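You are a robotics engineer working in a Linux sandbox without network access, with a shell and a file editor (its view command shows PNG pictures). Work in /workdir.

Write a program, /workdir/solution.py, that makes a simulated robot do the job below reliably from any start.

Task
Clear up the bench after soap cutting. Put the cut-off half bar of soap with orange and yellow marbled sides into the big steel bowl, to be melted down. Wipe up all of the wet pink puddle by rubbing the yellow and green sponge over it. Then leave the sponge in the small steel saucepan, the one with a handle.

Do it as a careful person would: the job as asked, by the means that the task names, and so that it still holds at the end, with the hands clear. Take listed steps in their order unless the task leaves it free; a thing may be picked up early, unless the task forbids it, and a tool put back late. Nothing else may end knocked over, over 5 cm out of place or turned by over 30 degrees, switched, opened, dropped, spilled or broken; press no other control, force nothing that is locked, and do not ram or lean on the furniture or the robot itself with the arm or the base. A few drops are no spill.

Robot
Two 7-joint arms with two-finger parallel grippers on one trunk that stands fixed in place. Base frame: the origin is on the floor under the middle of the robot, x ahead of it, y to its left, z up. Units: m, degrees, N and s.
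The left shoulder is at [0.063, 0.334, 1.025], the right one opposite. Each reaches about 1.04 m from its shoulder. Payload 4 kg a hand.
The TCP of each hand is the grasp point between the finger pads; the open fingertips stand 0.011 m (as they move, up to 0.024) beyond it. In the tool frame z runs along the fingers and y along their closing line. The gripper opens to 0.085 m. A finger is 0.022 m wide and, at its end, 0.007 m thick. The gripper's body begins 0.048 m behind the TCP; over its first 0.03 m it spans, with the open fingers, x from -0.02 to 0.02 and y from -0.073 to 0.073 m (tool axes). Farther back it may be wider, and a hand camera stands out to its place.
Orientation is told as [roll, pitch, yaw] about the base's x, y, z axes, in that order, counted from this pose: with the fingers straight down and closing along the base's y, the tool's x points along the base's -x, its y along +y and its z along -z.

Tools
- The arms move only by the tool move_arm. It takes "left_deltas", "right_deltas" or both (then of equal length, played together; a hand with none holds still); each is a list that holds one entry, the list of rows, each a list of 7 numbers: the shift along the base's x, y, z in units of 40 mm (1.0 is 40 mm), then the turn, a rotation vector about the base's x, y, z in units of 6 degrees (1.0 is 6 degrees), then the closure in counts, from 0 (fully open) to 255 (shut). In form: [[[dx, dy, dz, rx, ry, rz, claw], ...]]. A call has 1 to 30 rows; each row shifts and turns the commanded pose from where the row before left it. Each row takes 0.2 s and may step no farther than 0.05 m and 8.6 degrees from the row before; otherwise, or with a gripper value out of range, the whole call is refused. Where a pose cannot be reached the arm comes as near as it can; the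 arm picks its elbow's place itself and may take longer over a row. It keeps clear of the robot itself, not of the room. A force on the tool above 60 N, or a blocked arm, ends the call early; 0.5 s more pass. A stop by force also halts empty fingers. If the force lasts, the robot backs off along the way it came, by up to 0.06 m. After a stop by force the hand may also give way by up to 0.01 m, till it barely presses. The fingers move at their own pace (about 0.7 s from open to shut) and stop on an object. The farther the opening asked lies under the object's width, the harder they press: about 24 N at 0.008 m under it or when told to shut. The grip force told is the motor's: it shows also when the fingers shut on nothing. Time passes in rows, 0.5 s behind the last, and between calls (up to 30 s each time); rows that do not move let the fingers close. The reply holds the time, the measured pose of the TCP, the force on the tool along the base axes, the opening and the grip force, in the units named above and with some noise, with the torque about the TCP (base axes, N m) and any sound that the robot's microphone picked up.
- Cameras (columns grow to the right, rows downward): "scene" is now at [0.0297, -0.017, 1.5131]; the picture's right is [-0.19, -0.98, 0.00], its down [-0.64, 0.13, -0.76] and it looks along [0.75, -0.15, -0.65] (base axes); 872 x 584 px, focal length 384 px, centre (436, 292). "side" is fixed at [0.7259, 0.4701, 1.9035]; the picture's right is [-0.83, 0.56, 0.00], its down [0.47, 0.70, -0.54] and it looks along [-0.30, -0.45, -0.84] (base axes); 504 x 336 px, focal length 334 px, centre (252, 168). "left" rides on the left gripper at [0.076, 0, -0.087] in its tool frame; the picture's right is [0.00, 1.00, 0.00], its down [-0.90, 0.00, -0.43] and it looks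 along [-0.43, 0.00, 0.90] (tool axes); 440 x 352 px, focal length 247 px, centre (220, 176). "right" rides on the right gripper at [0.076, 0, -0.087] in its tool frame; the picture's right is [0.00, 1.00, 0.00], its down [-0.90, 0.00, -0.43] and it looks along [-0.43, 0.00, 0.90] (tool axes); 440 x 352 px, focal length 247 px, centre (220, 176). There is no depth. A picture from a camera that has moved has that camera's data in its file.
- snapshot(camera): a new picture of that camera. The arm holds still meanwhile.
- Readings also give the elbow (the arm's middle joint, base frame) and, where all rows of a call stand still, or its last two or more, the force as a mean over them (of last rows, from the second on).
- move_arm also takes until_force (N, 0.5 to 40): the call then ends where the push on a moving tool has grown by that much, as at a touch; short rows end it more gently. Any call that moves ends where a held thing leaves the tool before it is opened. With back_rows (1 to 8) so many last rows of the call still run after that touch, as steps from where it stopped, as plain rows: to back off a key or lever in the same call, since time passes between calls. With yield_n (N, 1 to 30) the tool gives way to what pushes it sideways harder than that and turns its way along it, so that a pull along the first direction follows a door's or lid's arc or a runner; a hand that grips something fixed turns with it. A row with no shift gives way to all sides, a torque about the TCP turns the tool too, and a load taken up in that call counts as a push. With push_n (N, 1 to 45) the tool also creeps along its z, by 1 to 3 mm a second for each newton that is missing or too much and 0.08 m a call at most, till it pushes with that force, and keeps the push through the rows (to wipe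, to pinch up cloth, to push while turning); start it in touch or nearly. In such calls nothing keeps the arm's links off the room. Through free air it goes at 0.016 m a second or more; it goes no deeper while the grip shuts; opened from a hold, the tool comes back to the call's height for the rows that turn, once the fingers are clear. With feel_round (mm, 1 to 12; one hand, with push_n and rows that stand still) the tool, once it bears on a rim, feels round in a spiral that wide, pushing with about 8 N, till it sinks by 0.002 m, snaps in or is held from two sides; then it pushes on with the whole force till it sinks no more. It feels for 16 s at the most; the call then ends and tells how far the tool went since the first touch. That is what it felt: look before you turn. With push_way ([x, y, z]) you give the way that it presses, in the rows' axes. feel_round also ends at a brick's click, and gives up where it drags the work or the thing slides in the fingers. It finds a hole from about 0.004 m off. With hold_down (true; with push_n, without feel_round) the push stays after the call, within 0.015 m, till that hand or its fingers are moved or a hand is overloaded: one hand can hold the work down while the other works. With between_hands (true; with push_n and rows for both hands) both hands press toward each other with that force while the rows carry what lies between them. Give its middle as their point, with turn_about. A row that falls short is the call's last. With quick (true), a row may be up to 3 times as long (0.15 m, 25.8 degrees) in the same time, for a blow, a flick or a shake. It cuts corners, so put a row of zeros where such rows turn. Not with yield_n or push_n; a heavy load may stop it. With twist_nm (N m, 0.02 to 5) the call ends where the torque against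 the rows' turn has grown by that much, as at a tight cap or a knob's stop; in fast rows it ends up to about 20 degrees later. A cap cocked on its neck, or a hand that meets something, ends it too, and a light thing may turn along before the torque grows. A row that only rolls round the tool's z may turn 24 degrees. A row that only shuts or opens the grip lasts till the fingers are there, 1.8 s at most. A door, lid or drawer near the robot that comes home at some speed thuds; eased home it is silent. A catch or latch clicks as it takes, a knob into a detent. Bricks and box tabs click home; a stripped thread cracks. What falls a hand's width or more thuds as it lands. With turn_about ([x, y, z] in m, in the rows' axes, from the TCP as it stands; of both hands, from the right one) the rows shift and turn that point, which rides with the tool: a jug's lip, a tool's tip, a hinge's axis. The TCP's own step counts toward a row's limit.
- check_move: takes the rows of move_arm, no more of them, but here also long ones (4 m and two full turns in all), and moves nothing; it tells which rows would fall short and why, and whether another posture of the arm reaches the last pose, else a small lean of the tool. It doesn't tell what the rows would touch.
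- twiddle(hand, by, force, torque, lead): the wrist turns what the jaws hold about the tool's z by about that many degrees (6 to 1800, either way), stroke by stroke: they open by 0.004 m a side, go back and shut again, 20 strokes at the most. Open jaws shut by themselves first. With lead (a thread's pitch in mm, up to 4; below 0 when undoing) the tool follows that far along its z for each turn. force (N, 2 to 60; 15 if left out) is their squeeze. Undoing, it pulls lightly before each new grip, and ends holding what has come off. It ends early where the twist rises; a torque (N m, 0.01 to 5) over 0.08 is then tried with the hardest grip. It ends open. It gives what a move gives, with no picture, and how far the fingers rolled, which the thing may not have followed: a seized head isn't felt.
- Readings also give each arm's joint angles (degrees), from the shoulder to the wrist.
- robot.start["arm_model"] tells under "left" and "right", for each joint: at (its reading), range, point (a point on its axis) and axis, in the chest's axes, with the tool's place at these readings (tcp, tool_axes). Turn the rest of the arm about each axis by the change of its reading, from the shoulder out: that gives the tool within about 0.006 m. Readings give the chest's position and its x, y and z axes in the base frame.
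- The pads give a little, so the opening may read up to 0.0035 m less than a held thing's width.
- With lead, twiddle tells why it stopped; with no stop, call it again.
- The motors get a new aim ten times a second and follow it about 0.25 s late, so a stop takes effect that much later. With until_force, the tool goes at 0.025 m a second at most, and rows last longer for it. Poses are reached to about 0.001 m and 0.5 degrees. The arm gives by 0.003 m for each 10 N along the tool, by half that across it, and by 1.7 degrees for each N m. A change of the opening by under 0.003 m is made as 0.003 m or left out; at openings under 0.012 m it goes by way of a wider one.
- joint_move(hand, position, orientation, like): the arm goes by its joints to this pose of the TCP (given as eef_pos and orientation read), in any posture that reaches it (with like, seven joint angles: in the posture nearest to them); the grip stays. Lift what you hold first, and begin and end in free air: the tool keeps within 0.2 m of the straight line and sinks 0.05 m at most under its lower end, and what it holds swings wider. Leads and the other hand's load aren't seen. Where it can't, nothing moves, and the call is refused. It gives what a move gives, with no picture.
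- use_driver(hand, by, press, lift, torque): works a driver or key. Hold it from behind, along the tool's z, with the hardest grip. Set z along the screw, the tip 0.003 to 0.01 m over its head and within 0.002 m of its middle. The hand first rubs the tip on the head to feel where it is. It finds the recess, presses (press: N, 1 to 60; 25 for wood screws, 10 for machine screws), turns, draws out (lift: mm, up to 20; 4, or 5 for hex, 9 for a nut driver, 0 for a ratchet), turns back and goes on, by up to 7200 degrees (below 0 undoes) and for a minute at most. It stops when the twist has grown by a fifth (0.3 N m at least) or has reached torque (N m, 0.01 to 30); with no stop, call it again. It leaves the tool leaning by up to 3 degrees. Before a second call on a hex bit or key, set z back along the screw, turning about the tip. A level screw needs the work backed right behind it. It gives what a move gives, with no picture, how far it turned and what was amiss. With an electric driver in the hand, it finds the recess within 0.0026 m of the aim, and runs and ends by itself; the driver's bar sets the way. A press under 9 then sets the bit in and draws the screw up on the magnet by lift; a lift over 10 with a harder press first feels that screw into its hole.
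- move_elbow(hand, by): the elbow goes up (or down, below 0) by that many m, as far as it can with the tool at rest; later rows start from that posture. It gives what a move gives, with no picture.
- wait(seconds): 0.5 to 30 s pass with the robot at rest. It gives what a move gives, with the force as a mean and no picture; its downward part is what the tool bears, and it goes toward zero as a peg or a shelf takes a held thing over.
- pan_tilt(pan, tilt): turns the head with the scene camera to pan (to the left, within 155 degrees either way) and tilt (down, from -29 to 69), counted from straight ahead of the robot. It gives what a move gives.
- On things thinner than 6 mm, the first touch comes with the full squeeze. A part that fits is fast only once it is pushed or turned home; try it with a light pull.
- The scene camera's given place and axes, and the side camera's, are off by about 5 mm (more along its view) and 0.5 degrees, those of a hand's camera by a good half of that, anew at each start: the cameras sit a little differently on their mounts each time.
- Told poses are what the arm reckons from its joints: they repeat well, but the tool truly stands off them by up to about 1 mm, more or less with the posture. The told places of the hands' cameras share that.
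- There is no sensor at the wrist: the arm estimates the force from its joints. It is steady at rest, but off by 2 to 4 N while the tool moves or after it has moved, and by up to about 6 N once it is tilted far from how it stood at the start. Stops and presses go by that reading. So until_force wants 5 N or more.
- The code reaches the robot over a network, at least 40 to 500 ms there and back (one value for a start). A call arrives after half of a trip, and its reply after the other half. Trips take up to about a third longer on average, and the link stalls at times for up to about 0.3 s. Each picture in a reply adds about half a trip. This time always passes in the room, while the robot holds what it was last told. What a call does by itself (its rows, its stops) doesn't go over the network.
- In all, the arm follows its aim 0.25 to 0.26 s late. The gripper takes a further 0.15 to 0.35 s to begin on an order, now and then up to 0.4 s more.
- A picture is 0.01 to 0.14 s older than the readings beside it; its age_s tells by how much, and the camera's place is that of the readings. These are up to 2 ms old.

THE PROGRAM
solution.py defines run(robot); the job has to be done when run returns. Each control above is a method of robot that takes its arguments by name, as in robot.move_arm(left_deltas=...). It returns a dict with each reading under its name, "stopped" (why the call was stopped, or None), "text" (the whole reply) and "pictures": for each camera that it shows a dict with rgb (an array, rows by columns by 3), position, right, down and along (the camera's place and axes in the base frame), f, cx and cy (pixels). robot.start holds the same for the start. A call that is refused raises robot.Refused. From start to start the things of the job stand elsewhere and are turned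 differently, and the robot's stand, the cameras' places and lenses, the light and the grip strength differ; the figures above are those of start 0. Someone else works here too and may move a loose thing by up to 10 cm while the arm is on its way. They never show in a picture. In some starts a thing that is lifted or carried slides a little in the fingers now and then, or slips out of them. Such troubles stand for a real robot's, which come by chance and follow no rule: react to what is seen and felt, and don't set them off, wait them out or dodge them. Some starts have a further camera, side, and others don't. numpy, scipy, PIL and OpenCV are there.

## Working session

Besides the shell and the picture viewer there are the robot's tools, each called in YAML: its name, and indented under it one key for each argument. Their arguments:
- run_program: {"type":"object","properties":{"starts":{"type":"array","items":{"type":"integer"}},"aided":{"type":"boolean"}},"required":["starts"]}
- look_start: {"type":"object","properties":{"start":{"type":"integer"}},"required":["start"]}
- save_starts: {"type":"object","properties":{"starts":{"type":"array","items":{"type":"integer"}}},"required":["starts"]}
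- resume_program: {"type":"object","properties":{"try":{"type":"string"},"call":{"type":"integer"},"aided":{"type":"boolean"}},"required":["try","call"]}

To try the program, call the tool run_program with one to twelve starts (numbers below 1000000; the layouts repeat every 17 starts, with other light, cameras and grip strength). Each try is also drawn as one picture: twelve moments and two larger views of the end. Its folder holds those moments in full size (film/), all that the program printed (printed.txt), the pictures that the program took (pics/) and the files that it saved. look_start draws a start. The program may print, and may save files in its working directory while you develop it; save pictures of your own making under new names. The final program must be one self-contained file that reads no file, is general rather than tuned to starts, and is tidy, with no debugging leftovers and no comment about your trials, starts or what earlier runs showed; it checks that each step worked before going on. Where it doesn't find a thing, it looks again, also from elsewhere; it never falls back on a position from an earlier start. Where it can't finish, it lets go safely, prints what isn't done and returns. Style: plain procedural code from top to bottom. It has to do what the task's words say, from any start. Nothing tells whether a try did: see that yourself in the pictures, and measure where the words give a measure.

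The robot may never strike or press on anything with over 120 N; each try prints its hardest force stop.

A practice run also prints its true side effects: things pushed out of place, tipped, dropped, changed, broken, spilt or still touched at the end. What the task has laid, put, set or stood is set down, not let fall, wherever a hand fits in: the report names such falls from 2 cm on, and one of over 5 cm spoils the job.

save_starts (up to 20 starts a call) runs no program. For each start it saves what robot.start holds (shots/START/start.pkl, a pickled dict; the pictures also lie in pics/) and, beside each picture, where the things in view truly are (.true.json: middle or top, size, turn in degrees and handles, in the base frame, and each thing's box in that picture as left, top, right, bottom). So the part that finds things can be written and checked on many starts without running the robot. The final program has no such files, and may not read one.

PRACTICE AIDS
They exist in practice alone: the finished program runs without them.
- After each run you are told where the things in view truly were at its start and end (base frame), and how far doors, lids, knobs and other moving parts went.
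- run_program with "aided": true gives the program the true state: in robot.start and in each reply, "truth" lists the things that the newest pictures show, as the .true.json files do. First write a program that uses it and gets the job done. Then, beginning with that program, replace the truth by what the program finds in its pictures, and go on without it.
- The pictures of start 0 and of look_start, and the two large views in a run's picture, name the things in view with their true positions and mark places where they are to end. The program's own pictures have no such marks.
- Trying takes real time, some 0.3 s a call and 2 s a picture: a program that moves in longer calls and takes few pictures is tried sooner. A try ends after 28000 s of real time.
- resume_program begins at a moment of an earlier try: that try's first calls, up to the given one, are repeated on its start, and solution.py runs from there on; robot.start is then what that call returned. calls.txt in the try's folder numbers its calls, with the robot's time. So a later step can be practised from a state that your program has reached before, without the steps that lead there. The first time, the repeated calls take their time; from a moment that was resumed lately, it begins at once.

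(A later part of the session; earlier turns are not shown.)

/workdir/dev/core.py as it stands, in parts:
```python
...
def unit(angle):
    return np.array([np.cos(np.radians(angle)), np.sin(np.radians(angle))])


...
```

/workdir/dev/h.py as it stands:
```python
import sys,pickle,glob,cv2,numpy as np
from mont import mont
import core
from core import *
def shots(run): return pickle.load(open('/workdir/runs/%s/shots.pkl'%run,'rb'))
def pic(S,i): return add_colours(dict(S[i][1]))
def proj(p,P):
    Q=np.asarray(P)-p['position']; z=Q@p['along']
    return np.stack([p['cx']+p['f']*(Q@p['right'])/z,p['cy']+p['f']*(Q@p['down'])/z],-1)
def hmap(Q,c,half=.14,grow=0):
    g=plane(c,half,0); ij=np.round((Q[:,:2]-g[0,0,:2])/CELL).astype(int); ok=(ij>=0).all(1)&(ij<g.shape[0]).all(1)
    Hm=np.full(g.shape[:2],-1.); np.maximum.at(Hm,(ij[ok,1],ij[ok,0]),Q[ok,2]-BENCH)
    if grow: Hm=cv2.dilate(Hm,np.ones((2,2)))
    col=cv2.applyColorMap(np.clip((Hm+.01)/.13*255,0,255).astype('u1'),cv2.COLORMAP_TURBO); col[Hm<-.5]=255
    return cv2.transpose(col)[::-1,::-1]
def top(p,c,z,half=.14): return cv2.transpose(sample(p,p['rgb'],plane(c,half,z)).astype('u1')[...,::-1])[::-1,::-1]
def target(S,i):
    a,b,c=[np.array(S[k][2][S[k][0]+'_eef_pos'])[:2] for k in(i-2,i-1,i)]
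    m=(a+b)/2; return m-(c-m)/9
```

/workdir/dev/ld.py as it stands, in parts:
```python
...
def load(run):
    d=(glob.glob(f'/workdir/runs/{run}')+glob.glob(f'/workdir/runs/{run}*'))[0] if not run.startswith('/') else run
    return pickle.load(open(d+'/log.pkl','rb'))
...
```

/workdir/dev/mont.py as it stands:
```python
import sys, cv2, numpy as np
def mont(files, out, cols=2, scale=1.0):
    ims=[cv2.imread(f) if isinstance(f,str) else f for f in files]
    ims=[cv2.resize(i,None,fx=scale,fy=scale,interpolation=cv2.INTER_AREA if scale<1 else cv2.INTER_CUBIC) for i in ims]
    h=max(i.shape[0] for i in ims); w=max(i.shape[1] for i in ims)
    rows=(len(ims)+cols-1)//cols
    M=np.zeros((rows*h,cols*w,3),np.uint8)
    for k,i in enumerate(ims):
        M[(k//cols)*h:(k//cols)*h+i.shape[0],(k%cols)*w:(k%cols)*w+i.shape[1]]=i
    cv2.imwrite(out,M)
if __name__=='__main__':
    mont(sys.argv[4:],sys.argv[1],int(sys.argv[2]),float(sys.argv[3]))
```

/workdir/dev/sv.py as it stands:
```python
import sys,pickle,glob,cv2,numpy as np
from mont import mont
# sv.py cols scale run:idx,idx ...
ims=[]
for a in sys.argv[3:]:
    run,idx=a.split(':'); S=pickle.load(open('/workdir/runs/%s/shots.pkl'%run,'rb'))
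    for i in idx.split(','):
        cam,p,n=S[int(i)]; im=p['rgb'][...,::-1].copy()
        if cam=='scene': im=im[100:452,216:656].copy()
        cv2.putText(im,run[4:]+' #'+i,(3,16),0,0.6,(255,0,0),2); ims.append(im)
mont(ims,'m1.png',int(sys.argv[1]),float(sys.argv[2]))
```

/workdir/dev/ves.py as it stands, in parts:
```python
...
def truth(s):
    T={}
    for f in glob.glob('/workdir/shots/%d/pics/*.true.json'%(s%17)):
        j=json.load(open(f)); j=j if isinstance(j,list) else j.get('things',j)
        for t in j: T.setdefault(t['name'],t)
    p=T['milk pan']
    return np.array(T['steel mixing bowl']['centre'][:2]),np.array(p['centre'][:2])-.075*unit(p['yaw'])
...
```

run_program:
  starts: [9,16,12,21,3,7,8,11]

```text
start 9: the program ran to its end; ended at 182 s after 122 calls; force stops 0; side effects: none; picture: runs/018_start9/film.png
truly, at the start (base frame, m): marbled soap half bar middle [0.496, 0.459, 0.879], turned -90.0 degrees; steel mixing bowl middle [0.62, 0.14, 0.922], turned -90.0 degrees; sponge middle [0.634, -0.244, 0.876]; milk pan middle [0.529, -0.533, 0.909], turned -119.0 degrees; tar soap bar middle [0.54, 0.317, 0.9], turned -90.0 degrees; tar soap bar middle [0.536, 0.311, 0.873], turned -90.0 degrees
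truly, at the end (base frame, m): marbled soap half bar middle [0.618, 0.139, 0.883], turned -69.0 degrees; steel mixing bowl middle [0.62, 0.14, 0.922], turned -90.0 degrees; sponge middle [0.567, -0.474, 0.881]; milk pan middle [0.529, -0.533, 0.909], turned -119.0 degrees; plain soap bar middle [0.579, 0.473, 0.929], turned -90.0 degrees; plain soap bar middle [0.577, 0.49, 0.9], turned -90.0 degrees; clay soap bar middle [0.558, 0.614, 0.893], turned -90.0 degrees; plain soap bar middle [0.577, 0.491, 0.873], turned -90.0 degrees; clay soap bar middle [0.58, 0.614, 0.893], turned -90.0 degrees; tar soap bar middle [0.54, 0.317, 0.9], turned -90.0 degrees; rose soap bar middle [0.602, 0.615, 0.893], turned -90.0 degrees; sage soap bar middle [0.645, 0.51, 0.893], turned -90.0 degrees; charcoal soap bar middle [0.63, 0.399, 0.893], turned -90.0 degrees; rose soap bar middle [0.622, 0.614, 0.892], turned -90.0 degrees; tar soap bar middle [0.536, 0.311, 0.873], turned -90.0 degrees; sage soap bar middle [0.669, 0.509, 0.893], turned -90.0 degrees
truly, parts that move: press ram slides from 0 (shut) to 38 (open) mm: -0 at the start, -0 to -0 on the way, -0 at the end; press lever turns from 0 (shut) to 90 (open) degrees: -0 at the start, -0 to -0 on the way, -0 at the end; kitchen scale tare button slides from 0 (shut) to 2 (open) mm: -0 at the start, -0 to -0 on the way, -0 at the end
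drop soap [0.48  0.437 1.059] 40
drop sponge [ 0.631 -0.112  0.892] 146

start 16: the program ran to its end; ended at 318 s after 172 calls; force stops 0; side effects: honey soap was dropped, not set down; marbled soap half bar was let fall 13 cm into its place; picture: runs/018_start16/film.png
truly, at the start (base frame, m): marbled soap half bar middle [0.496, 0.459, 0.879], turned -90.0 degrees; steel mixing bowl middle [0.62, 0.14, 0.922], turned -90.0 degrees; sponge middle [0.535, -0.113, 0.876]; milk pan middle [0.546, -0.483, 0.909], turned 29.0 degrees; tar soap bar middle [0.54, 0.317, 0.9], turned -90.0 degrees; tar soap bar middle [0.536, 0.311, 0.873], turned -90.0 degrees
truly, at the end (base frame, m): marbled soap half bar middle [0.494, 0.306, 0.907], turned 179.0 degrees; steel mixing bowl middle [0.62, 0.14, 0.922], turned -90.0 degrees; sponge middle [0.473, -0.52, 0.881]; milk pan middle [0.546, -0.483, 0.909], turned 29.0 degrees; plain soap bar middle [0.579, 0.473, 0.929], turned -90.0 degrees; plain soap bar middle [0.577, 0.49, 0.9], turned -90.0 degrees; clay soap bar middle [0.558, 0.614, 0.893], turned -90.0 degrees; plain soap bar middle [0.577, 0.491, 0.873], turned -90.0 degrees; clay soap bar middle [0.58, 0.614, 0.893], turned -90.0 degrees; tar soap bar middle [0.54, 0.317, 0.9], turned -90.0 degrees; rose soap bar middle [0.602, 0.615, 0.893], turned -90.0 degrees; sage soap bar middle [0.645, 0.51, 0.893], turned -90.0 degrees; charcoal soap bar middle [0.63, 0.399, 0.893], turned -90.0 degrees; rose soap bar middle [0.622, 0.614, 0.892], turned -90.0 degrees; tar soap bar middle [0.536, 0.311, 0.873], turned -90.0 degrees; sage soap bar middle [0.669, 0.509, 0.893], turned -90.0 degrees
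truly, parts that move: press ram slides from 0 (shut) to 38 (open) mm: -0 at the start, -0 to -0 on the way, -0 at the end; press lever turns from 0 (shut) to 90 (open) degrees: -0 at the start, -0 to -0 on the way, -0 at the end; kitchen scale tare button slides from 0 (shut) to 2 (open) mm: -0 at the start, -0 to -0 on the way, -0 at the end
drop soap [0.564 0.257 1.077] 49
Not done: the soap is not in the bowl.
drop sponge [ 0.556 -0.107  1.059] 212

start 12: the program ran to its end; ended at 237 s after 169 calls; force stops 0; side effects: none; picture: runs/018_start12/film.png
truly, at the start (base frame, m): marbled soap half bar middle [0.546, 0.459, 0.879], turned -90.0 degrees; steel mixing bowl middle [0.67, 0.14, 0.922], turned -90.0 degrees; sponge middle [0.576, -0.094, 0.876]; milk pan middle [0.547, -0.323, 0.909], turned -88.0 degrees; tar soap bar middle [0.59, 0.317, 0.9], turned -90.0 degrees
truly, at the end (base frame, m): marbled soap half bar middle [0.665, 0.139, 0.883], turned -68.0 degrees; steel mixing bowl middle [0.67, 0.14, 0.922], turned -90.0 degrees; sponge middle [0.549, -0.255, 0.881]; milk pan middle [0.547, -0.323, 0.909], turned -88.0 degrees; plain soap bar middle [0.629, 0.473, 0.929], turned -90.0 degrees; plain soap bar middle [0.627, 0.49, 0.9], turned -90.0 degrees; clay soap bar middle [0.608, 0.614, 0.893], turned -90.0 degrees; plain soap bar middle [0.627, 0.491, 0.873], turned -90.0 degrees; tar soap bar middle [0.59, 0.317, 0.9], turned -90.0 degrees; clay soap bar middle [0.63, 0.614, 0.893], turned -90.0 degrees; rose soap bar middle [0.652, 0.615, 0.893], turned -90.0 degrees; tar soap bar middle [0.586, 0.311, 0.873], turned -90.0 degrees; sage soap bar middle [0.695, 0.51, 0.893], turned -90.0 degrees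; rose soap bar middle [0.672, 0.614, 0.892], turned -90.0 degrees; charcoal soap bar middle [0.68, 0.399, 0.893], turned -90.0 degrees; rose soap bar middle [0.695, 0.614, 0.892], turned -90.0 degrees
truly, parts that move: press ram slides from 0 (shut) to 38 (open) mm: -0 at the start, -0 to -0 on the way, -0 at the end; press lever turns from 0 (shut) to 90 (open) degrees: -0 at the start, -0 to -0 on the way, -0 at the end; kitchen scale tare button slides from 0 (shut) to 2 (open) mm: -0 at the start, -0 to -0 on the way, -0 at the end
drop soap [0.529 0.519 1.039] 62
drop sponge [ 0.724 -0.068  0.899] 182

start 21: the program ran to its end; ended at 244 s after 147 calls; force stops 0; side effects: none; picture: runs/018_start21/film.png
truly, at the start (base frame, m): marbled soap half bar middle [0.445, 0.459, 0.879], turned -90.0 degrees; steel mixing bowl middle [0.57, 0.14, 0.922], turned -90.0 degrees; sponge middle [0.443, -0.147, 0.876]; milk pan middle [0.497, -0.623, 0.909], turned -66.0 degrees; tar soap bar middle [0.49, 0.317, 0.9], turned -90.0 degrees; tar soap bar middle [0.486, 0.311, 0.873], turned -90.0 degrees; charcoal soap bar middle [0.579, 0.399, 0.893], turned -90.0 degrees; plain soap bar middle [0.529, 0.473, 0.929], turned -90.0 degrees
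truly, at the end (base frame, m): marbled soap half bar middle [0.572, 0.147, 0.883], turned -73.0 degrees; steel mixing bowl middle [0.57, 0.141, 0.922], turned -89.0 degrees; sponge middle [0.47, -0.565, 0.897]; milk pan middle [0.498, -0.624, 0.909], turned -65.0 degrees; plain soap bar middle [0.529, 0.473, 0.929], turned -90.0 degrees; plain soap bar middle [0.527, 0.49, 0.9], turned -90.0 degrees; clay soap bar middle [0.508, 0.614, 0.893], turned -90.0 degrees; plain soap bar middle [0.527, 0.491, 0.873], turned -90.0 degrees; clay soap bar middle [0.53, 0.614, 0.893], turned -90.0 degrees; tar soap bar middle [0.49, 0.317, 0.9], turned -90.0 degrees; rose soap bar middle [0.552, 0.615, 0.893], turned -90.0 degrees; sage soap bar middle [0.595, 0.51, 0.893], turned -90.0 degrees; charcoal soap bar middle [0.579, 0.399, 0.893], turned -90.0 degrees; rose soap bar middle [0.572, 0.614, 0.892], turned -90.0 degrees; sage soap bar middle [0.619, 0.509, 0.893], turned -90.0 degrees; rose soap bar middle [0.595, 0.614, 0.892], turned -90.0 degrees
truly, parts that move: press ram slides from 0 (shut) to 38 (open) mm: -0 at the start, -0 to -0 on the way, -0 at the end; press lever turns from 0 (shut) to 90 (open) degrees: -0 at the start, -0 to -0 on the way, -0 at the end; kitchen scale tare button slides from 0 (shut) to 2 (open) mm: -0 at the start, -0 to -0 on the way, -0 at the end
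drop soap [0.438 0.445 0.946] 41
drop sponge [ 0.468 -0.138  1.06 ] 147

start 3: the program ran to its end; ended at 288 s after 194 calls; force stops 0; side effects: none; picture: runs/018_start3/film.png
truly, at the start (base frame, m): marbled soap half bar middle [0.436, 0.47, 0.879], turned -120.0 degrees; steel mixing bowl middle [0.57, 0.09, 0.922], turned -90.0 degrees; sponge middle [0.54, -0.275, 0.876]; milk pan middle [0.505, -0.604, 0.909], turned -154.0 degrees; tar soap bar middle [0.49, 0.267, 0.9], turned -90.0 degrees; tar soap bar middle [0.486, 0.261, 0.873], turned -90.0 degrees; charcoal soap bar middle [0.58, 0.349, 0.893], turned -90.0 degrees; plain soap bar middle [0.529, 0.423, 0.929], turned -90.0 degrees
truly, at the end (base frame, m): marbled soap half bar middle [0.565, 0.086, 0.875], turned 85.0 degrees; steel mixing bowl middle [0.57, 0.09, 0.922], turned -90.0 degrees; sponge middle [0.569, -0.577, 0.881]; milk pan middle [0.505, -0.604, 0.909], turned -154.0 degrees; plain soap bar middle [0.529, 0.424, 0.929], turned -91.0 degrees; plain soap bar middle [0.527, 0.44, 0.9], turned -90.0 degrees; clay soap bar middle [0.508, 0.564, 0.893], turned -90.0 degrees; clay soap bar middle [0.53, 0.564, 0.893], turned -90.0 degrees; rose soap bar middle [0.552, 0.565, 0.893], turned -90.0 degrees; plain soap bar middle [0.527, 0.441, 0.873], turned -90.0 degrees; rose soap bar middle [0.572, 0.564, 0.892], turned -90.0 degrees; sage soap bar middle [0.595, 0.46, 0.893], turned -90.0 degrees; rose soap bar middle [0.595, 0.564, 0.892], turned -90.0 degrees; sage soap bar middle [0.619, 0.459, 0.893], turned -90.0 degrees; rose soap bar middle [0.621, 0.565, 0.893], turned -90.0 degrees; charcoal soap bar middle [0.58, 0.349, 0.893], turned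 -90.0 degrees
truly, parts that move: press ram slides from 0 (shut) to 38 (open) mm: -0 at the start, -0 to -0 on the way, -0 at the end; press lever turns from 0 (shut) to 90 (open) degrees: -0 at the start, -0 to -0 on the way, -0 at the end; kitchen scale tare button slides from 0 (shut) to 2 (open) mm: -0 at the start, -0 to -0 on the way, -0 at the end
drop soap [0.482 0.304 1.072] 43
Not done: the soap is not in the bowl.
drop sponge [ 0.568 -0.126  0.894] 254

start 7: the program ran to its end; ended at 192 s after 123 calls; force stops 0; side effects: sponge was laid on the spill, not wiped over it; picture: runs/018_start7/film.png
truly, at the start (base frame, m): marbled soap half bar middle [0.528, 0.395, 0.879], turned -92.0 degrees; steel mixing bowl middle [0.67, 0.04, 0.922], turned -90.0 degrees; sponge middle [0.549, -0.24, 0.876]; milk pan middle [0.705, -0.513, 0.909], turned 86.0 degrees; tar soap bar middle [0.59, 0.217, 0.9], turned -90.0 degrees; tar soap bar middle [0.586, 0.211, 0.873], turned -90.0 degrees
truly, at the end (base frame, m): marbled soap half bar middle [0.668, 0.043, 0.883], turned -76.0 degrees; steel mixing bowl middle [0.67, 0.04, 0.922], turned -90.0 degrees; sponge middle [0.692, -0.593, 0.881]; milk pan middle [0.705, -0.513, 0.909], turned 86.0 degrees; clay soap bar middle [0.608, 0.514, 0.893], turned -90.0 degrees; plain soap bar middle [0.629, 0.373, 0.929], turned -90.0 degrees; clay soap bar middle [0.63, 0.514, 0.893], turned -90.0 degrees; plain soap bar middle [0.627, 0.39, 0.9], turned -90.0 degrees; rose soap bar middle [0.652, 0.515, 0.893], turned -90.0 degrees; rose soap bar middle [0.672, 0.514, 0.892], turned -90.0 degrees; plain soap bar middle [0.627, 0.391, 0.873], turned -90.0 degrees; rose soap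 bar middle [0.695, 0.514, 0.892], turned -90.0 degrees; sage soap bar middle [0.695, 0.41, 0.893], turned -90.0 degrees; rose soap bar middle [0.721, 0.515, 0.893], turned -90.0 degrees
truly, parts that move: press ram slides from 0 (shut) to 38 (open) mm: -0 at the start, -0 to -0 on the way, -0 at the end; press lever turns from 0 (shut) to 90 (open) degrees: -0 at the start, -0 to -0 on the way, -0 at the end; kitchen scale tare button slides from 0 (shut) to 2 (open) mm: -0 at the start, -0 to -0 on the way, -0 at the end; pink pigment pump slides from 0 (shut) to 13 (open) mm: -0 at the start, -0 to -0 on the way, -0 at the end
drop soap [0.523 0.379 1.018] 45
drop sponge [ 0.691 -0.213  0.895] 154

start 8: the program ran to its end; ended at 329 s after 221 calls; force stops 0; side effects: honey soap was dropped, not set down; marbled soap half bar was let fall 15 cm into its place; picture: runs/018_start8/film.png
truly, at the start (base frame, m): marbled soap half bar middle [0.487, 0.435, 0.879], turned 85.0 degrees; steel mixing bowl middle [0.62, 0.09, 0.922], turned -90.0 degrees; sponge middle [0.518, -0.215, 0.876]; milk pan middle [0.553, -0.628, 0.909], turned -158.0 degrees; tar soap bar middle [0.54, 0.267, 0.9], turned -90.0 degrees; tar soap bar middle [0.536, 0.261, 0.873], turned -90.0 degrees
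truly, at the end (base frame, m): marbled soap half bar middle [0.583, 0.329, 0.904], turned 67.0 degrees; steel mixing bowl middle [0.62, 0.09, 0.922], turned -90.0 degrees; sponge middle [0.619, -0.609, 0.881]; milk pan middle [0.553, -0.629, 0.909], turned -158.0 degrees; plain soap bar middle [0.579, 0.423, 0.929], turned -90.0 degrees; clay soap bar middle [0.558, 0.564, 0.893], turned -90.0 degrees; plain soap bar middle [0.577, 0.441, 0.9], turned -90.0 degrees; clay soap bar middle [0.58, 0.564, 0.893], turned -90.0 degrees; rose soap bar middle [0.602, 0.565, 0.893], turned -90.0 degrees; plain soap bar middle [0.577, 0.442, 0.873], turned -90.0 degrees; rose soap bar middle [0.622, 0.564, 0.892], turned -90.0 degrees; sage soap bar middle [0.645, 0.46, 0.893], turned -90.0 degrees; rose soap bar middle [0.645, 0.564, 0.892], turned -90.0 degrees; tar soap bar middle [0.54, 0.267, 0.9], turned -90.0 degrees; sage soap bar middle [0.669, 0.459, 0.893], turned -90.0 degrees; charcoal soap bar middle [0.629, 0.349, 0.893], turned -90.0 degrees
truly, parts that move: press ram slides from 0 (shut) to 38 (open) mm: -0 at the start, -0 to -0 on the way, -0 at the end; press lever turns from 0 (shut) to 90 (open) degrees: -0 at the start, -0 to -0 on the way, -0 at the end; kitchen scale tare button slides from 0 (shut) to 2 (open) mm: -0 at the start, -0 to -0 on the way, -0 at the end
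drop soap [0.546 0.324 1.075] 76
Not done: the soap is not in the bowl.
drop sponge [ 0.518 -0.213  1.036] 238

start 11: the program ran to its end; ended at 308 s after 181 calls; force stops 0; side effects: none; picture: runs/018_start11/film.png
truly, at the start (base frame, m): marbled soap half bar middle [0.438, 0.613, 0.879], turned 78.0 degrees; steel mixing bowl middle [0.57, 0.14, 0.922], turned -90.0 degrees; sponge middle [0.439, -0.139, 0.876]; milk pan middle [0.498, -0.438, 0.909], turned -45.0 degrees; tar soap bar middle [0.49, 0.317, 0.9], turned -90.0 degrees; tar soap bar middle [0.486, 0.311, 0.873], turned -90.0 degrees; plain soap bar middle [0.529, 0.473, 0.929], turned -90.0 degrees; charcoal soap bar middle [0.579, 0.399, 0.893], turned -90.0 degrees; plum soap bar middle [0.615, 0.402, 0.894], turned -90.0 degrees; plain soap bar middle [0.527, 0.49, 0.9], turned -90.0 degrees; butter soap bar middle [0.644, 0.396, 0.894], turned -90.0 degrees; plain soap bar middle [0.527, 0.491, 0.873], turned -90.0 degrees; butter soap bar middle [0.675, 0.399, 0.894], turned -90.0 degrees; sage soap bar middle [0.595, 0.51, 0.893], turned -90.0 degrees
truly, at the end (base frame, m): marbled soap half bar middle [0.563, 0.141, 0.883], turned -72.0 degrees; steel mixing bowl middle [0.57, 0.14, 0.922], turned -90.0 degrees; sponge middle [0.443, -0.386, 0.881]; milk pan middle [0.498, -0.438, 0.909], turned -45.0 degrees; plain soap bar middle [0.529, 0.473, 0.929], turned -90.0 degrees; plain soap bar middle [0.527, 0.49, 0.9], turned -90.0 degrees; clay soap bar middle [0.508, 0.614, 0.893], turned -90.0 degrees; plain soap bar middle [0.527, 0.491, 0.873], turned -90.0 degrees; clay soap bar middle [0.53, 0.614, 0.893], turned -90.0 degrees; rose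 soap bar middle [0.552, 0.615, 0.893], turned -90.0 degrees; tar soap bar middle [0.49, 0.317, 0.9], turned -90.0 degrees; sage soap bar middle [0.595, 0.51, 0.893], turned -90.0 degrees; charcoal soap bar middle [0.579, 0.399, 0.893], turned -90.0 degrees; rose soap bar middle [0.572, 0.614, 0.892], turned -90.0 degrees; sage soap bar middle [0.619, 0.509, 0.893], turned -90.0 degrees; rose soap bar middle [0.595, 0.614, 0.892], turned -90.0 degrees
truly, parts that move: press ram slides from 0 (shut) to 38 (open) mm: -0 at the start, -0 to -0 on the way, -0 at the end; press lever turns from 0 (shut) to 90 (open) degrees: -0 at the start, -0 to -0 on the way, -0 at the end; kitchen scale tare button slides from 0 (shut) to 2 (open) mm: -0 at the start, -0 to -0 on the way, -0 at the end
drop soap [0.472 0.702 0.946] 94
drop sponge [ 0.436 -0.141  1.06 ] 209
```

```bash
cd /workdir && python3 dev/ev.py '018_*' | cut -c1-420; grep -E "blocks_in|measure|lies_in|peaks" runs/018_start3/out.txt | sed -n 8,40p | cut -c1-200; echo;  grep -E " #(2[5-9]) " runs/018_start7/out.txt | grep -v "peaks\|vessel" | cut -c1-170 | tail -16
```

```text
018_start3 G#5(r12 o18 l[0 0]) SLIP#7@1.072 NOPUT G#16(r21 o0 l[0 0]) MOVED#17(0.211) NOPICK G#20(r17 o0 l[0 0]) h7 t895 put NOBLOCK#30 NOBLOCK#35 G#52(r9 o0 l[0 0]) t901 SLIP#55@0.900 dry h-5 h-5 t906 put IN
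018_start7 G#5(r7 o18 l[0 0]) SLIP#7@1.018 NOPICK G#10(r10 o0 l[-6 0]) h0 t909 put IN G#26(r8 o0 l[0 0]) t900 SLIP#29@0.900 dry h-9 h-9 t908 t905 put IN
018_start8 G#5(r6 o0 l[-6 0]) MOVED#7(0.218) NOPICK G#13(r9 o9 l[0 0]) SLIP#15@1.073 NOPUT NOBLOCK#24 NOBLOCK#28 NOBLOCK#33 NOBLOCK#44 G#58(r54 o0 l[0 0]) SLIP#60@1.036 NOPICK G#63(r44 o0 l[0 0]) t900 t900 dry h-6 h-5 t906 put IN
018_start9 G#5(r8 o27 l[-6 0]) SLIP#7@1.059 NOPUT G#10(r10 o9 l[0 0]) h6 t906 put IN G#26(r52 o0 l[0 0]) t901 SLIP#29@0.898 dry h-5 h-5 t906 put IN
018_start11 G#5(r8 o-18 l[0 0]) MOVED#6(0.892) NOPICK G#9(r8 o0 l[-6 0]) NOPICK G#15(r9 o27 l[6 0]) SLIP#17@0.946 NOPICK G#20(r8 o18 l[6 0]) h25 t907 put IN G#36(r1000 o0 l[0 0]) SLIP#39@1.060 G#42(r64 o0 l[0 0]) t899 t899 dry h-8 h-8 t905 put IN
018_start12 G#5(r9 o27 l[-6 0]) MOVED#7(0.167) NOPICK G#13(r28 o0 l[0 0]) SLIP#15@1.039 NOPICK G#18(r8 o9 l[-6 0]) SLIP#20@0.966 NOPICK G#23(r7 o0 l[-6 0]) h0 t909 put IN G#39(r22 o0 l[0 0]) SLIP#42@0.901 t902 dry h-7 h-7 t961 t910 t906 put IN
018_start16 G#5(r8 o27 l[-6 0]) SLIP#7@1.077 NOPUT NOBLOCK#10 NOBLOCK#17 NOBLOCK#23 G#38(r36 o0 l[0 0]) SLIP#41@1.060 G#44(r8 o-12 l[0 0]) t901 t900 dry h-18 h-19 t906 put IN
018_start21 G#5(r4 o18 l[-6 0]) SLIP#7@0.945 NOPICK G#10(r12 o36 l[0 0]) h55 t913 put IN G#26(r1000 o0 l[0 0]) SLIP#29@1.060 G#32(r65 o0 l[0 0]) t899 t900 dry h-7 h-8 t905 put IN
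  59.6 #13 blocks_in[] -> [{centre=[0.440 0.332] yaw=36 length=0.050 width=0.025 top=0.886}]
  67.5 #16 blocks_in[] -> [{centre=[0.422 0.334] yaw=178 length=0.083 width=0.036 top=0.885}]
  67.5 #16 measure[[0.482 0.304]] -> {centre=[0.422 0.334] yaw=178 length=0.092 width=0.036 top=0.881}
  67.5 #16 lies_in[] -> False
  85.0 #20 blocks_in[] -> [{centre=[0.425 0.337] yaw=178 length=0.076 width=0.034 top=0.886}]
  85.0 #20 measure[[0.422 0.334]] -> {centre=[0.425 0.337] yaw=178 length=0.092 width=0.034 top=0.881}
  85.0 #20 lies_in[] -> False
 103.6 #21 peaks[] -> [[0.470 [0.565 0.089]]]
 122.4 #24 blocks_in[] -> [{centre=[0.565 0.088] yaw=83 length=0.071 width=0.028 top=0.886}]
 129.5 #27 blocks_in[] -> [{centre=[0.559 0.064] yaw=131 length=0.023 width=0.022 top=0.888} {centre=[0.567 0.106] yaw=83 length=0.041 width=0.029 top=0.886}]
 136.5 #30 blocks_in[] -> [{centre=[0.559 0.062] yaw=30 length=0.022 width=0.020 top=0.888} {centre=[0.566 0.097] yaw=67 length=0.049 width=0.023 top=0.888}]
 136.5 #30 measure[[0.564 0.082]] -> None
 143.8 #31 peaks[] -> [[0.398 [0.506 0.600]] [0.348 [0.694 0.728]] [0.321 [0.848 0.348]]]
 146.5 #32 peaks[] -> [[0.458 [0.704 -0.804]] [0.314 [0.846 0.182]]]
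 155.6 #35 blocks_in[] -> [{centre=[0.854 0.220] yaw=87 length=0.089 width=0.081 top=0.912} {centre=[0.841 0.305] yaw=28 length=0.021 width=0.008 top=0.938}]
 155.6 #35 measure[[0.846 0.182]] -> None
 161.0 #36 peaks[] -> [[0.435 [0.504 0.606]] [0.319 [0.692 0.734]] [0.316 [0.848 0.332]] [0.301 [0.704 -0.804]]]
 163.6 #37 peaks[] -> [[0.508 [0.688 0.696]]]
 168.3 #38 peaks[] -> []
 174.2 #39 peaks[] -> [[0.257 [0.850 0.204]]]
 180.5 #40 peaks[] -> [[0.313 [0.708 -0.798]]]
 185.4 #41 peaks[] -> []
 192.2 #42 peaks[] -> []
 198.1 #43 peaks[] -> [[0.879 [0.571 -0.575]] [0.643 [0.613 0.115]] [0.626 [0.651 0.347]]]
 201.1 #44 peaks[] -> [[0.681 [0.573 -0.575]]]
 218.7 #49 peaks[] -> [[0.826 [0.534 -0.276]]]
 225.1 #52 blocks_in[] -> [{centre=[0.539 -0.276] yaw=136 length=0.089 width=0.060 top=0.898}]
 225.1 #52 measure[[0.534 -0.276]] -> {centre=[0.539 -0.276] yaw=136 length=0.090 width=0.060 top=0.892}
 240.8 #55 peaks[] -> [[0.797 [0.563 0.089]]]
 240.8 #55 peaks[] -> [[0.878 [0.571 -0.577]] [0.619 [0.617 0.109]] [0.619 [0.819 0.581]] [0.616 [0.651 0.345]]]
 262.3 #57 peaks[] -> [[0.799 [0.563 0.089]]]
 262.3 #57 peaks[] -> [[0.880 [0.571 -0.577]] [0.633 [0.651 0.345]] [0.630 [0.613 0.105]] [0.622 [0.819 0.581]]]
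 265.9 #58 peaks[] -> [[0.636 [0.574 -0.574]]]

 128.8 #26 move[[0.551 -0.241 0.969] 328 [0 0]] -> True at [0.551 -0.241 0.969] [  0.   0. -32.] F[-1. -1.  0.] w0.085 f0 
 128.8 #27 match_top[] -> [0.927 [0.549 -0.239] 148]
 128.8 #27 still_there[] -> True
 132.6 #27 move[[0.551 -0.241 0.894] 328 [0 0]] -> True at [0.552 -0.242 0.894] [  0.   0. -32.] F[-0. -0. -1.] w0.085 f0 
 132.6 #28 match_top[] -> [0.931 [0.549 -0.239] 148]
 132.6 #28 still_there[] -> True
 135.3 #28 grip[0.040] -> None at [0.552 -0.241 0.897] [  0.  -0. -32.] F[-2. -0.  4.] w0.042 f8 
 136.9 #28 move[[0.551 -0.241 0.969] 328 [0 0]] -> True at [0.550 -0.241 0.966] [ -0.   0. -32.] F[-2.  0. -1.] w0.041 f5 
 138.4 #28 move[[0.550 -0.241 1.060]] -> True at [0.550 -0.241 1.060] [  0.  -0. -32.] F[-1. -1. -1.] w0.041 f6 
 138.4 #28 pick[] -> {room=0.008 spot=[0.551 -0.241 0.894] yaw=328 tilt=[0 0] opening=0.085 offset=0.000}
 146.4 #29 move[[0.722 -0.167 1.060] -213.249] -> True at [0.724 -0.169 1.059] [ -8.   7. 146.] F[-1. -1. -0.] w0.041 f5 
 149.0 #29 move[[0.722 -0.167 0.921] -213.249] -> True at [0.721 -0.165 0.922] [ -0.  -0. 147.] F[-1. -0.  0.] w0.041 f5 
 151.3 #29 move[[0.722 -0.167 0.874] -213.249 [0 0] 0.004] -> False at [0.722 -0.166 0.900] [ -0.  -0. 147.] F[-2. -1.  2.] w0.042 f7 stopped in row 8 (right hand): the f
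 158.6 #29 play[] -> False at [0.693 -0.214 0.900] [ -0.   0. 147.] F[-1. -1.  5.] w0.042 f6 stopped: forced, the held thing left the tool
 160.7 #29 move[[0.693 -0.214 1.060]] -> True at [0.691 -0.211 1.050] [ -2.   2. 147.] F[-2. -1. -0.] w0.041 f5 
 164.3 #29 move[[0.686 -0.257 1.110] -98.249] -> True at [0.687 -0.258 1.111] [  6.   2. -98.] F[-1. -1. -1.] w0.041 f5 
```

```bash
cd /workdir/dev && python3 sv.py 4 0.75 018_start3:24,27,30 018_start16:10,12,17 018_start8:18,21,24 018_start21:12,13,40
```

```text
(no output)
```

View /workdir/dev/m1.png

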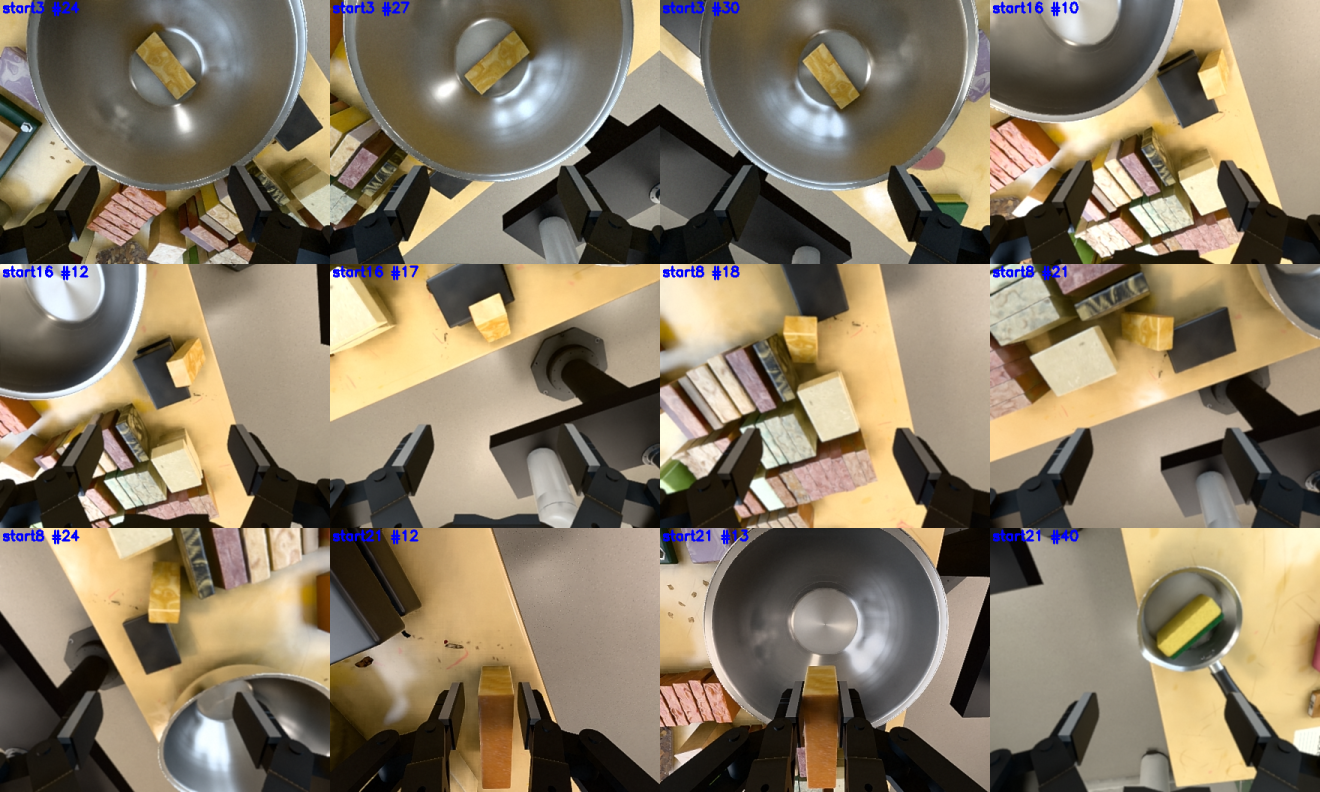

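```bash
cd /workdir/dev && grep -E " #(3[6-9]) " ../runs/018_start21/out.txt | grep -v "peaks\|vessel" | cut -c1-150 | tail -12; grep -E " #(9|10|11) " ../runs/018_start11/out.txt | grep -v "peaks\|vessel\|1.080" | cut -c1-150 | tail -12; python3 - <<'E'
from h import *
ims=[]
for run,i in (('018_start3',27),('018_start3',16),('018_start3',17),('017_start4',23),('017_start2',10),('018_start8',21)):
    p=pic(shots(run),i); im=p['rgb'][...,::-1].copy(); m=im//2; m[p['orange']]=(0,0,255); m[p['gold']]=(0,255,255); ims.append(m)
for run,i in (('018_start21',38),('018_start21',39)):
    ims.append(shots(run)[i][1]['rgb'][...,::-1].copy())
mont(ims,'m1.png',4,.75)
E
```

```text
 214.6 #37 offset_in_hand[] -> -0.007
 219.0 #37 move[[0.433 -0.592 1.090] -139.126] -> True at [0.432 -0.593 1.090] [   0.   -0. -139.] F[ 0. -1. -1.] w0.041 f5 
 219.0 #38 offset_in_hand[] -> -0.008
 221.5 #38 move[[0.461 -0.566 1.070] -138.700 [0 0.000]] -> True at [0.461 -0.565 1.069] [   0.    0. -139.] F[ 0. -1. -2.] w0.041 f5 
 223.3 #38 move[[0.461 -0.566 0.986] -138.700 [0 0.000]] -> True at [0.463 -0.566 0.986] [  -0.    0. -139.] F[ 1. -1. -2.] w0.041 f5 
 228.3 #39 move[[0.461 -0.566 0.879] -138.700 [0 0.000] 0.008] -> False at [0.461 -0.566 0.905] [  -0.   -0. -139.] F[ 0. -0.  1.] w0.041 f6 stopped i
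 229.2 #39 move[[0.461 -0.566 0.909] -138.700 [0 0.000]] -> True at [0.461 -0.565 0.909] [   0.   -0. -139.] F[ 1.  1. -2.] w0.041 f6 
 230.9 #39 grip[0.081] -> None at [0.461 -0.566 0.909] [   0.   -0. -139.] F[-1.  1. -2.] w0.081 f0 
 233.9 #39 move[[0.461 -0.566 1.060] -138.700] -> True at [0.462 -0.565 1.059] [   0.    0. -139.] F[ 0. -0. -2.] w0.081 f0 
 233.9 #39 put_in[] -> True
 235.4 #39 grip[0.085] -> None at [0.462 -0.565 1.059] [  -0.    0. -139.] F[-0. -1. -1.] w0.085 f0 
 238.2 #39 move[[0.426 -0.564 1.080] -100.371] -> True at [0.427 -0.563 1.081] [   0.    0. -100.] F[-1. -1. -1.] w0.085 f0 
  47.1 #9 lies_in[] -> False
  47.1 #9 plan_grasp[] -> {room=0.008 spot=[0.434 0.615 0.901] yaw=58 tilt=[-6 0] opening=0.037 offset=0.000}
  50.0 #9 move[[0.427 0.619 1.060] 58] -> True at [0.428 0.619 1.061] [ 0. -0. 58.] F[-0.  0.  0.] w0.085 f0 
  51.8 #9 grip[0.037] -> None at [0.428 0.619 1.060] [ 0. -0. 58.] F[-0. -0.  0.] w0.036 f0 
  53.4 #9 move[[0.427 0.619 0.976] 58 [-6 0]] -> True at [0.427 0.618 0.976] [-6. -0. 58.] F[-0. -1. -1.] w0.036 f0 
  57.1 #9 move[[0.434 0.615 0.901] 58 [-6 0]] -> True at [0.433 0.615 0.900] [-6. -0. 58.] F[-1.  1. -1.] w0.036 f0 
  58.6 #9 grip[0.000] -> None at [0.433 0.615 0.901] [-6. -0. 58.] F[-1.  1. -1.] w0.000 f18 
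  60.2 #9 grip[0.037] -> None at [0.433 0.615 0.901] [-6. -0. 58.] F[-1.  1. -1.] w0.037 f0 
  62.0 #9 move[[0.427 0.619 0.976] 58 [-6 0]] -> True at [0.427 0.619 0.976] [-6.  0. 58.] F[-0. -1. -1.] w0.037 f0 
  63.6 #9 move[[0.427 0.619 1.060]] -> True at [0.427 0.618 1.061] [ 0.  0. 58.] F[-0.  0. -1.] w0.037 f0 
  63.6 #9 pick[] -> None
  65.4 #9 grip[0.085] -> None at [0.427 0.619 1.060] [ 0.  0. 58.] F[-1. -0. -1.] w0.085 f0 
```

View /workdir/dev/m1.png

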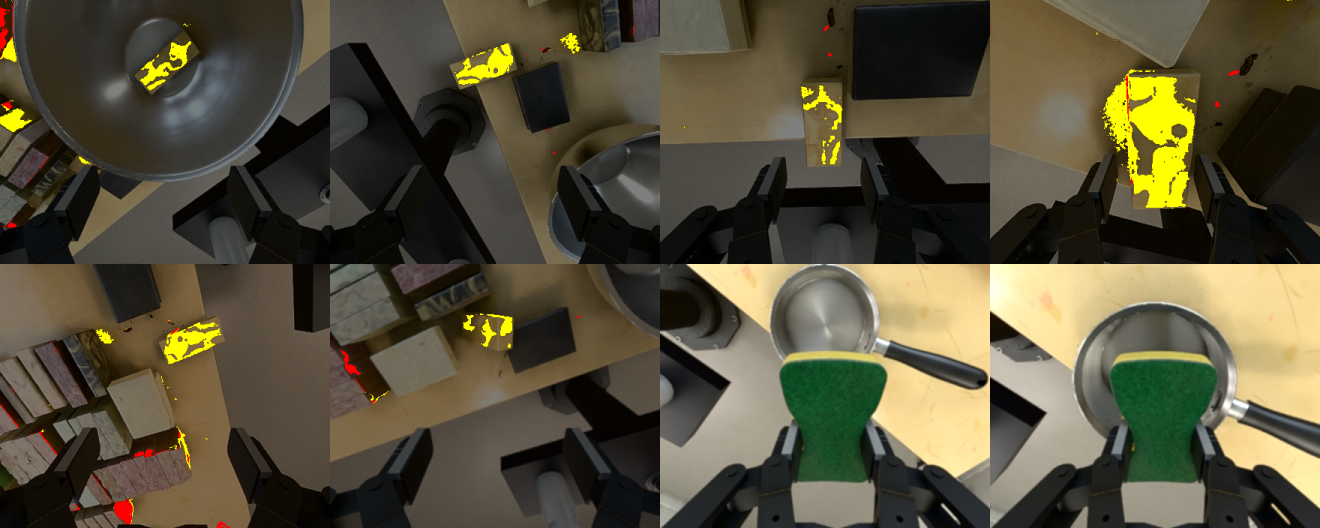

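```bash
cd /workdir/dev && cat > cen.py <<'E'
from ves import *
import re
def T2(s):
    for f in glob.glob('/workdir/shots/%d/pics/*.true.json'%(s%17)):
        for t in (lambda j:j if isinstance(j,list) else j.get('things',j))(json.load(open(f))):
            if t['name']=='sponge': return np.array(t['centre'][:2])
E=[];O=[]
for d in sorted(glob.glob('/workdir/runs/01[5678]_*')):
    s=int(d.split('start')[1]); B,P=truth(s); L=open(d+'/out.txt').read().split('\n'); S=None
    g=[re.search(r'spot=\[(\S+) (\S+) \S+\] yaw=(\d+)',l) for l in L if 'plan_grasp' in l and 'opening=0.08' in l]
    for k,l in enumerate(L):
        if 'offset_in_hand' in l and 'peaks' in L[k-1] and k+3<len(L) and 'peaks' in L[k+3] and '[[' in L[k+3]:
            a,b=[np.array(list(map(float,re.search(r'\[(\S+) (\S+)\]\]\]',x.split('[[')[1].split(' ',1)[1]).groups()))) for x in (L[k-1],L[k+3])]
            if np.linalg.norm(a-P)>.03: continue
            yaw=float(L[k+1].split('] ')[1].split()[0]); R=unit([yaw,yaw+90])
            E.append([*(a-P)@R,*(b-P)@R])
            if len(g)==1: O.append([(T2(s)-[float(g[0][1]),float(g[0][2])])@unit(float(g[0][3])),float(l.split('-> ')[1])])
E=np.array(E)*1e3;O=np.array(O)*1e3
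print(len(E),E.mean(0).round(1),E.std(0).round(1),np.abs(E).max(0).round(1)); print(len(O),(O[:,1]-O[:,0]).mean().round(1),(O[:,1]-O[:,0]).std().round(1))
E
python3 cen.py; grep -E "measure|match_top" ../runs/018_start11/out.txt | head -5 | cut -c1-160; grep -h -B2 "still_there.*False" ../runs/01[5-8]*/out.txt | grep -c match_top; python3 - <<'E'
import glob,re,numpy as np
X=[]
for f in sorted(glob.glob('/workdir/runs/01[5678]_*/out.txt')):
    L=open(f).read().split('\n')
    for k,l in enumerate(L):
        m=re.search(r'measure.*centre=\[(\S+) (\S+)\] yaw=(\d+) length=\S+ width=(\S+)',l)
        if m: b=list(map(float,m.groups())); n=0
        m=re.search(r'match_top.. -> \[(\S+) \[(\S+) (\S+)\] (\S+)\]',l)
        if m:
            t=list(map(float,m.groups())); a=np.radians(b[2]); d=np.array(t[1:3])-b[:2]; n+=1
            X.append((b[3],n,t[0],1e3*abs(d@[np.cos(a),np.sin(a)]),1e3*abs(d@[-np.sin(a),np.cos(a)]),abs(t[3]-b[2]),'True' in L[k+1]))
X=np.array(X)
for lo,hi in((0,.03),(.03,.05),(.05,.1)):
    for n in(1,2):
        Y=X[(X[:,0]>lo)&(X[:,0]<=hi)&(X[:,1]==n)]; G=Y[Y[:,6]>0]
        print(lo,n,len(G),np.percentile(G[:,2],0).round(2),np.percentile(G[:,3:6],[90,100],axis=0).round(0).tolist(),'no:',Y[Y[:,6]==0][:,2:6].round(1).tolist())
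E
```

```text
33 [ 0.8  1.6 -0.6  1.7] [2.6 3.7 2.8 3.2] [6.7 8.9 5.6 7.4]
24 -6.1 1.9
  26.1 #5 measure[[0.440 0.622]] -> {centre=[0.435 0.614] yaw=56 length=0.092 width=0.020 top=0.899}
  34.6 #6 match_top[] -> [0.892 [0.439 0.608] 59]
  47.1 #9 measure[[0.435 0.614]] -> {centre=[0.435 0.614] yaw=58 length=0.092 width=0.021 top=0.899}
  79.6 #15 measure[[0.435 0.614]] -> {centre=[0.462 0.676] yaw=57 length=0.092 width=0.018 top=0.899}
  86.1 #16 match_top[] -> [0.796 [0.464 0.678] 57]
12
0 1 58 0.73 [[5.0, 2.0, 0.0], [7.0, 5.0, 9.0]] no: [[0.8, 19.3, 25.1, 0.0], [0.6, 35.3, 14.3, 3.0], [0.9, 2.7, 6.7, 3.0]]
0 2 50 0.46 [[6.0, 2.0, 3.0], [9.0, 5.0, 3.0]] no: [[0.0, 13.7, 21.6, 12.0], [0.2, 11.8, 24.2, 3.0], [0.6, 29.9, 16.3, 12.0], [0.1, 19.2, 31.5, 15.0], [0.2, 31.6, 24.3, 6.0], [0.2, 31.9, 22.2, 9.0]]
0.03 1 2 0.5 [[4.0, 1.0, 3.0], [4.0, 1.0, 3.0]] no: [[0.2, 0.1, 4.0, 15.0]]
0.03 2 1 0.51 [[2.0, 0.0, 0.0], [2.0, 0.0, 0.0]] no: [[0.6, 4.5, 0.0, 12.0]]
0.05 1 50 0.64 [[4.0, 2.0, 3.0], [5.0, 5.0, 3.0]] no: []
0.05 2 49 0.6 [[6.0, 3.0, 3.0], [6.0, 5.0, 3.0]] no: [[0.9, 3.9, 6.1, 0.0]]
```

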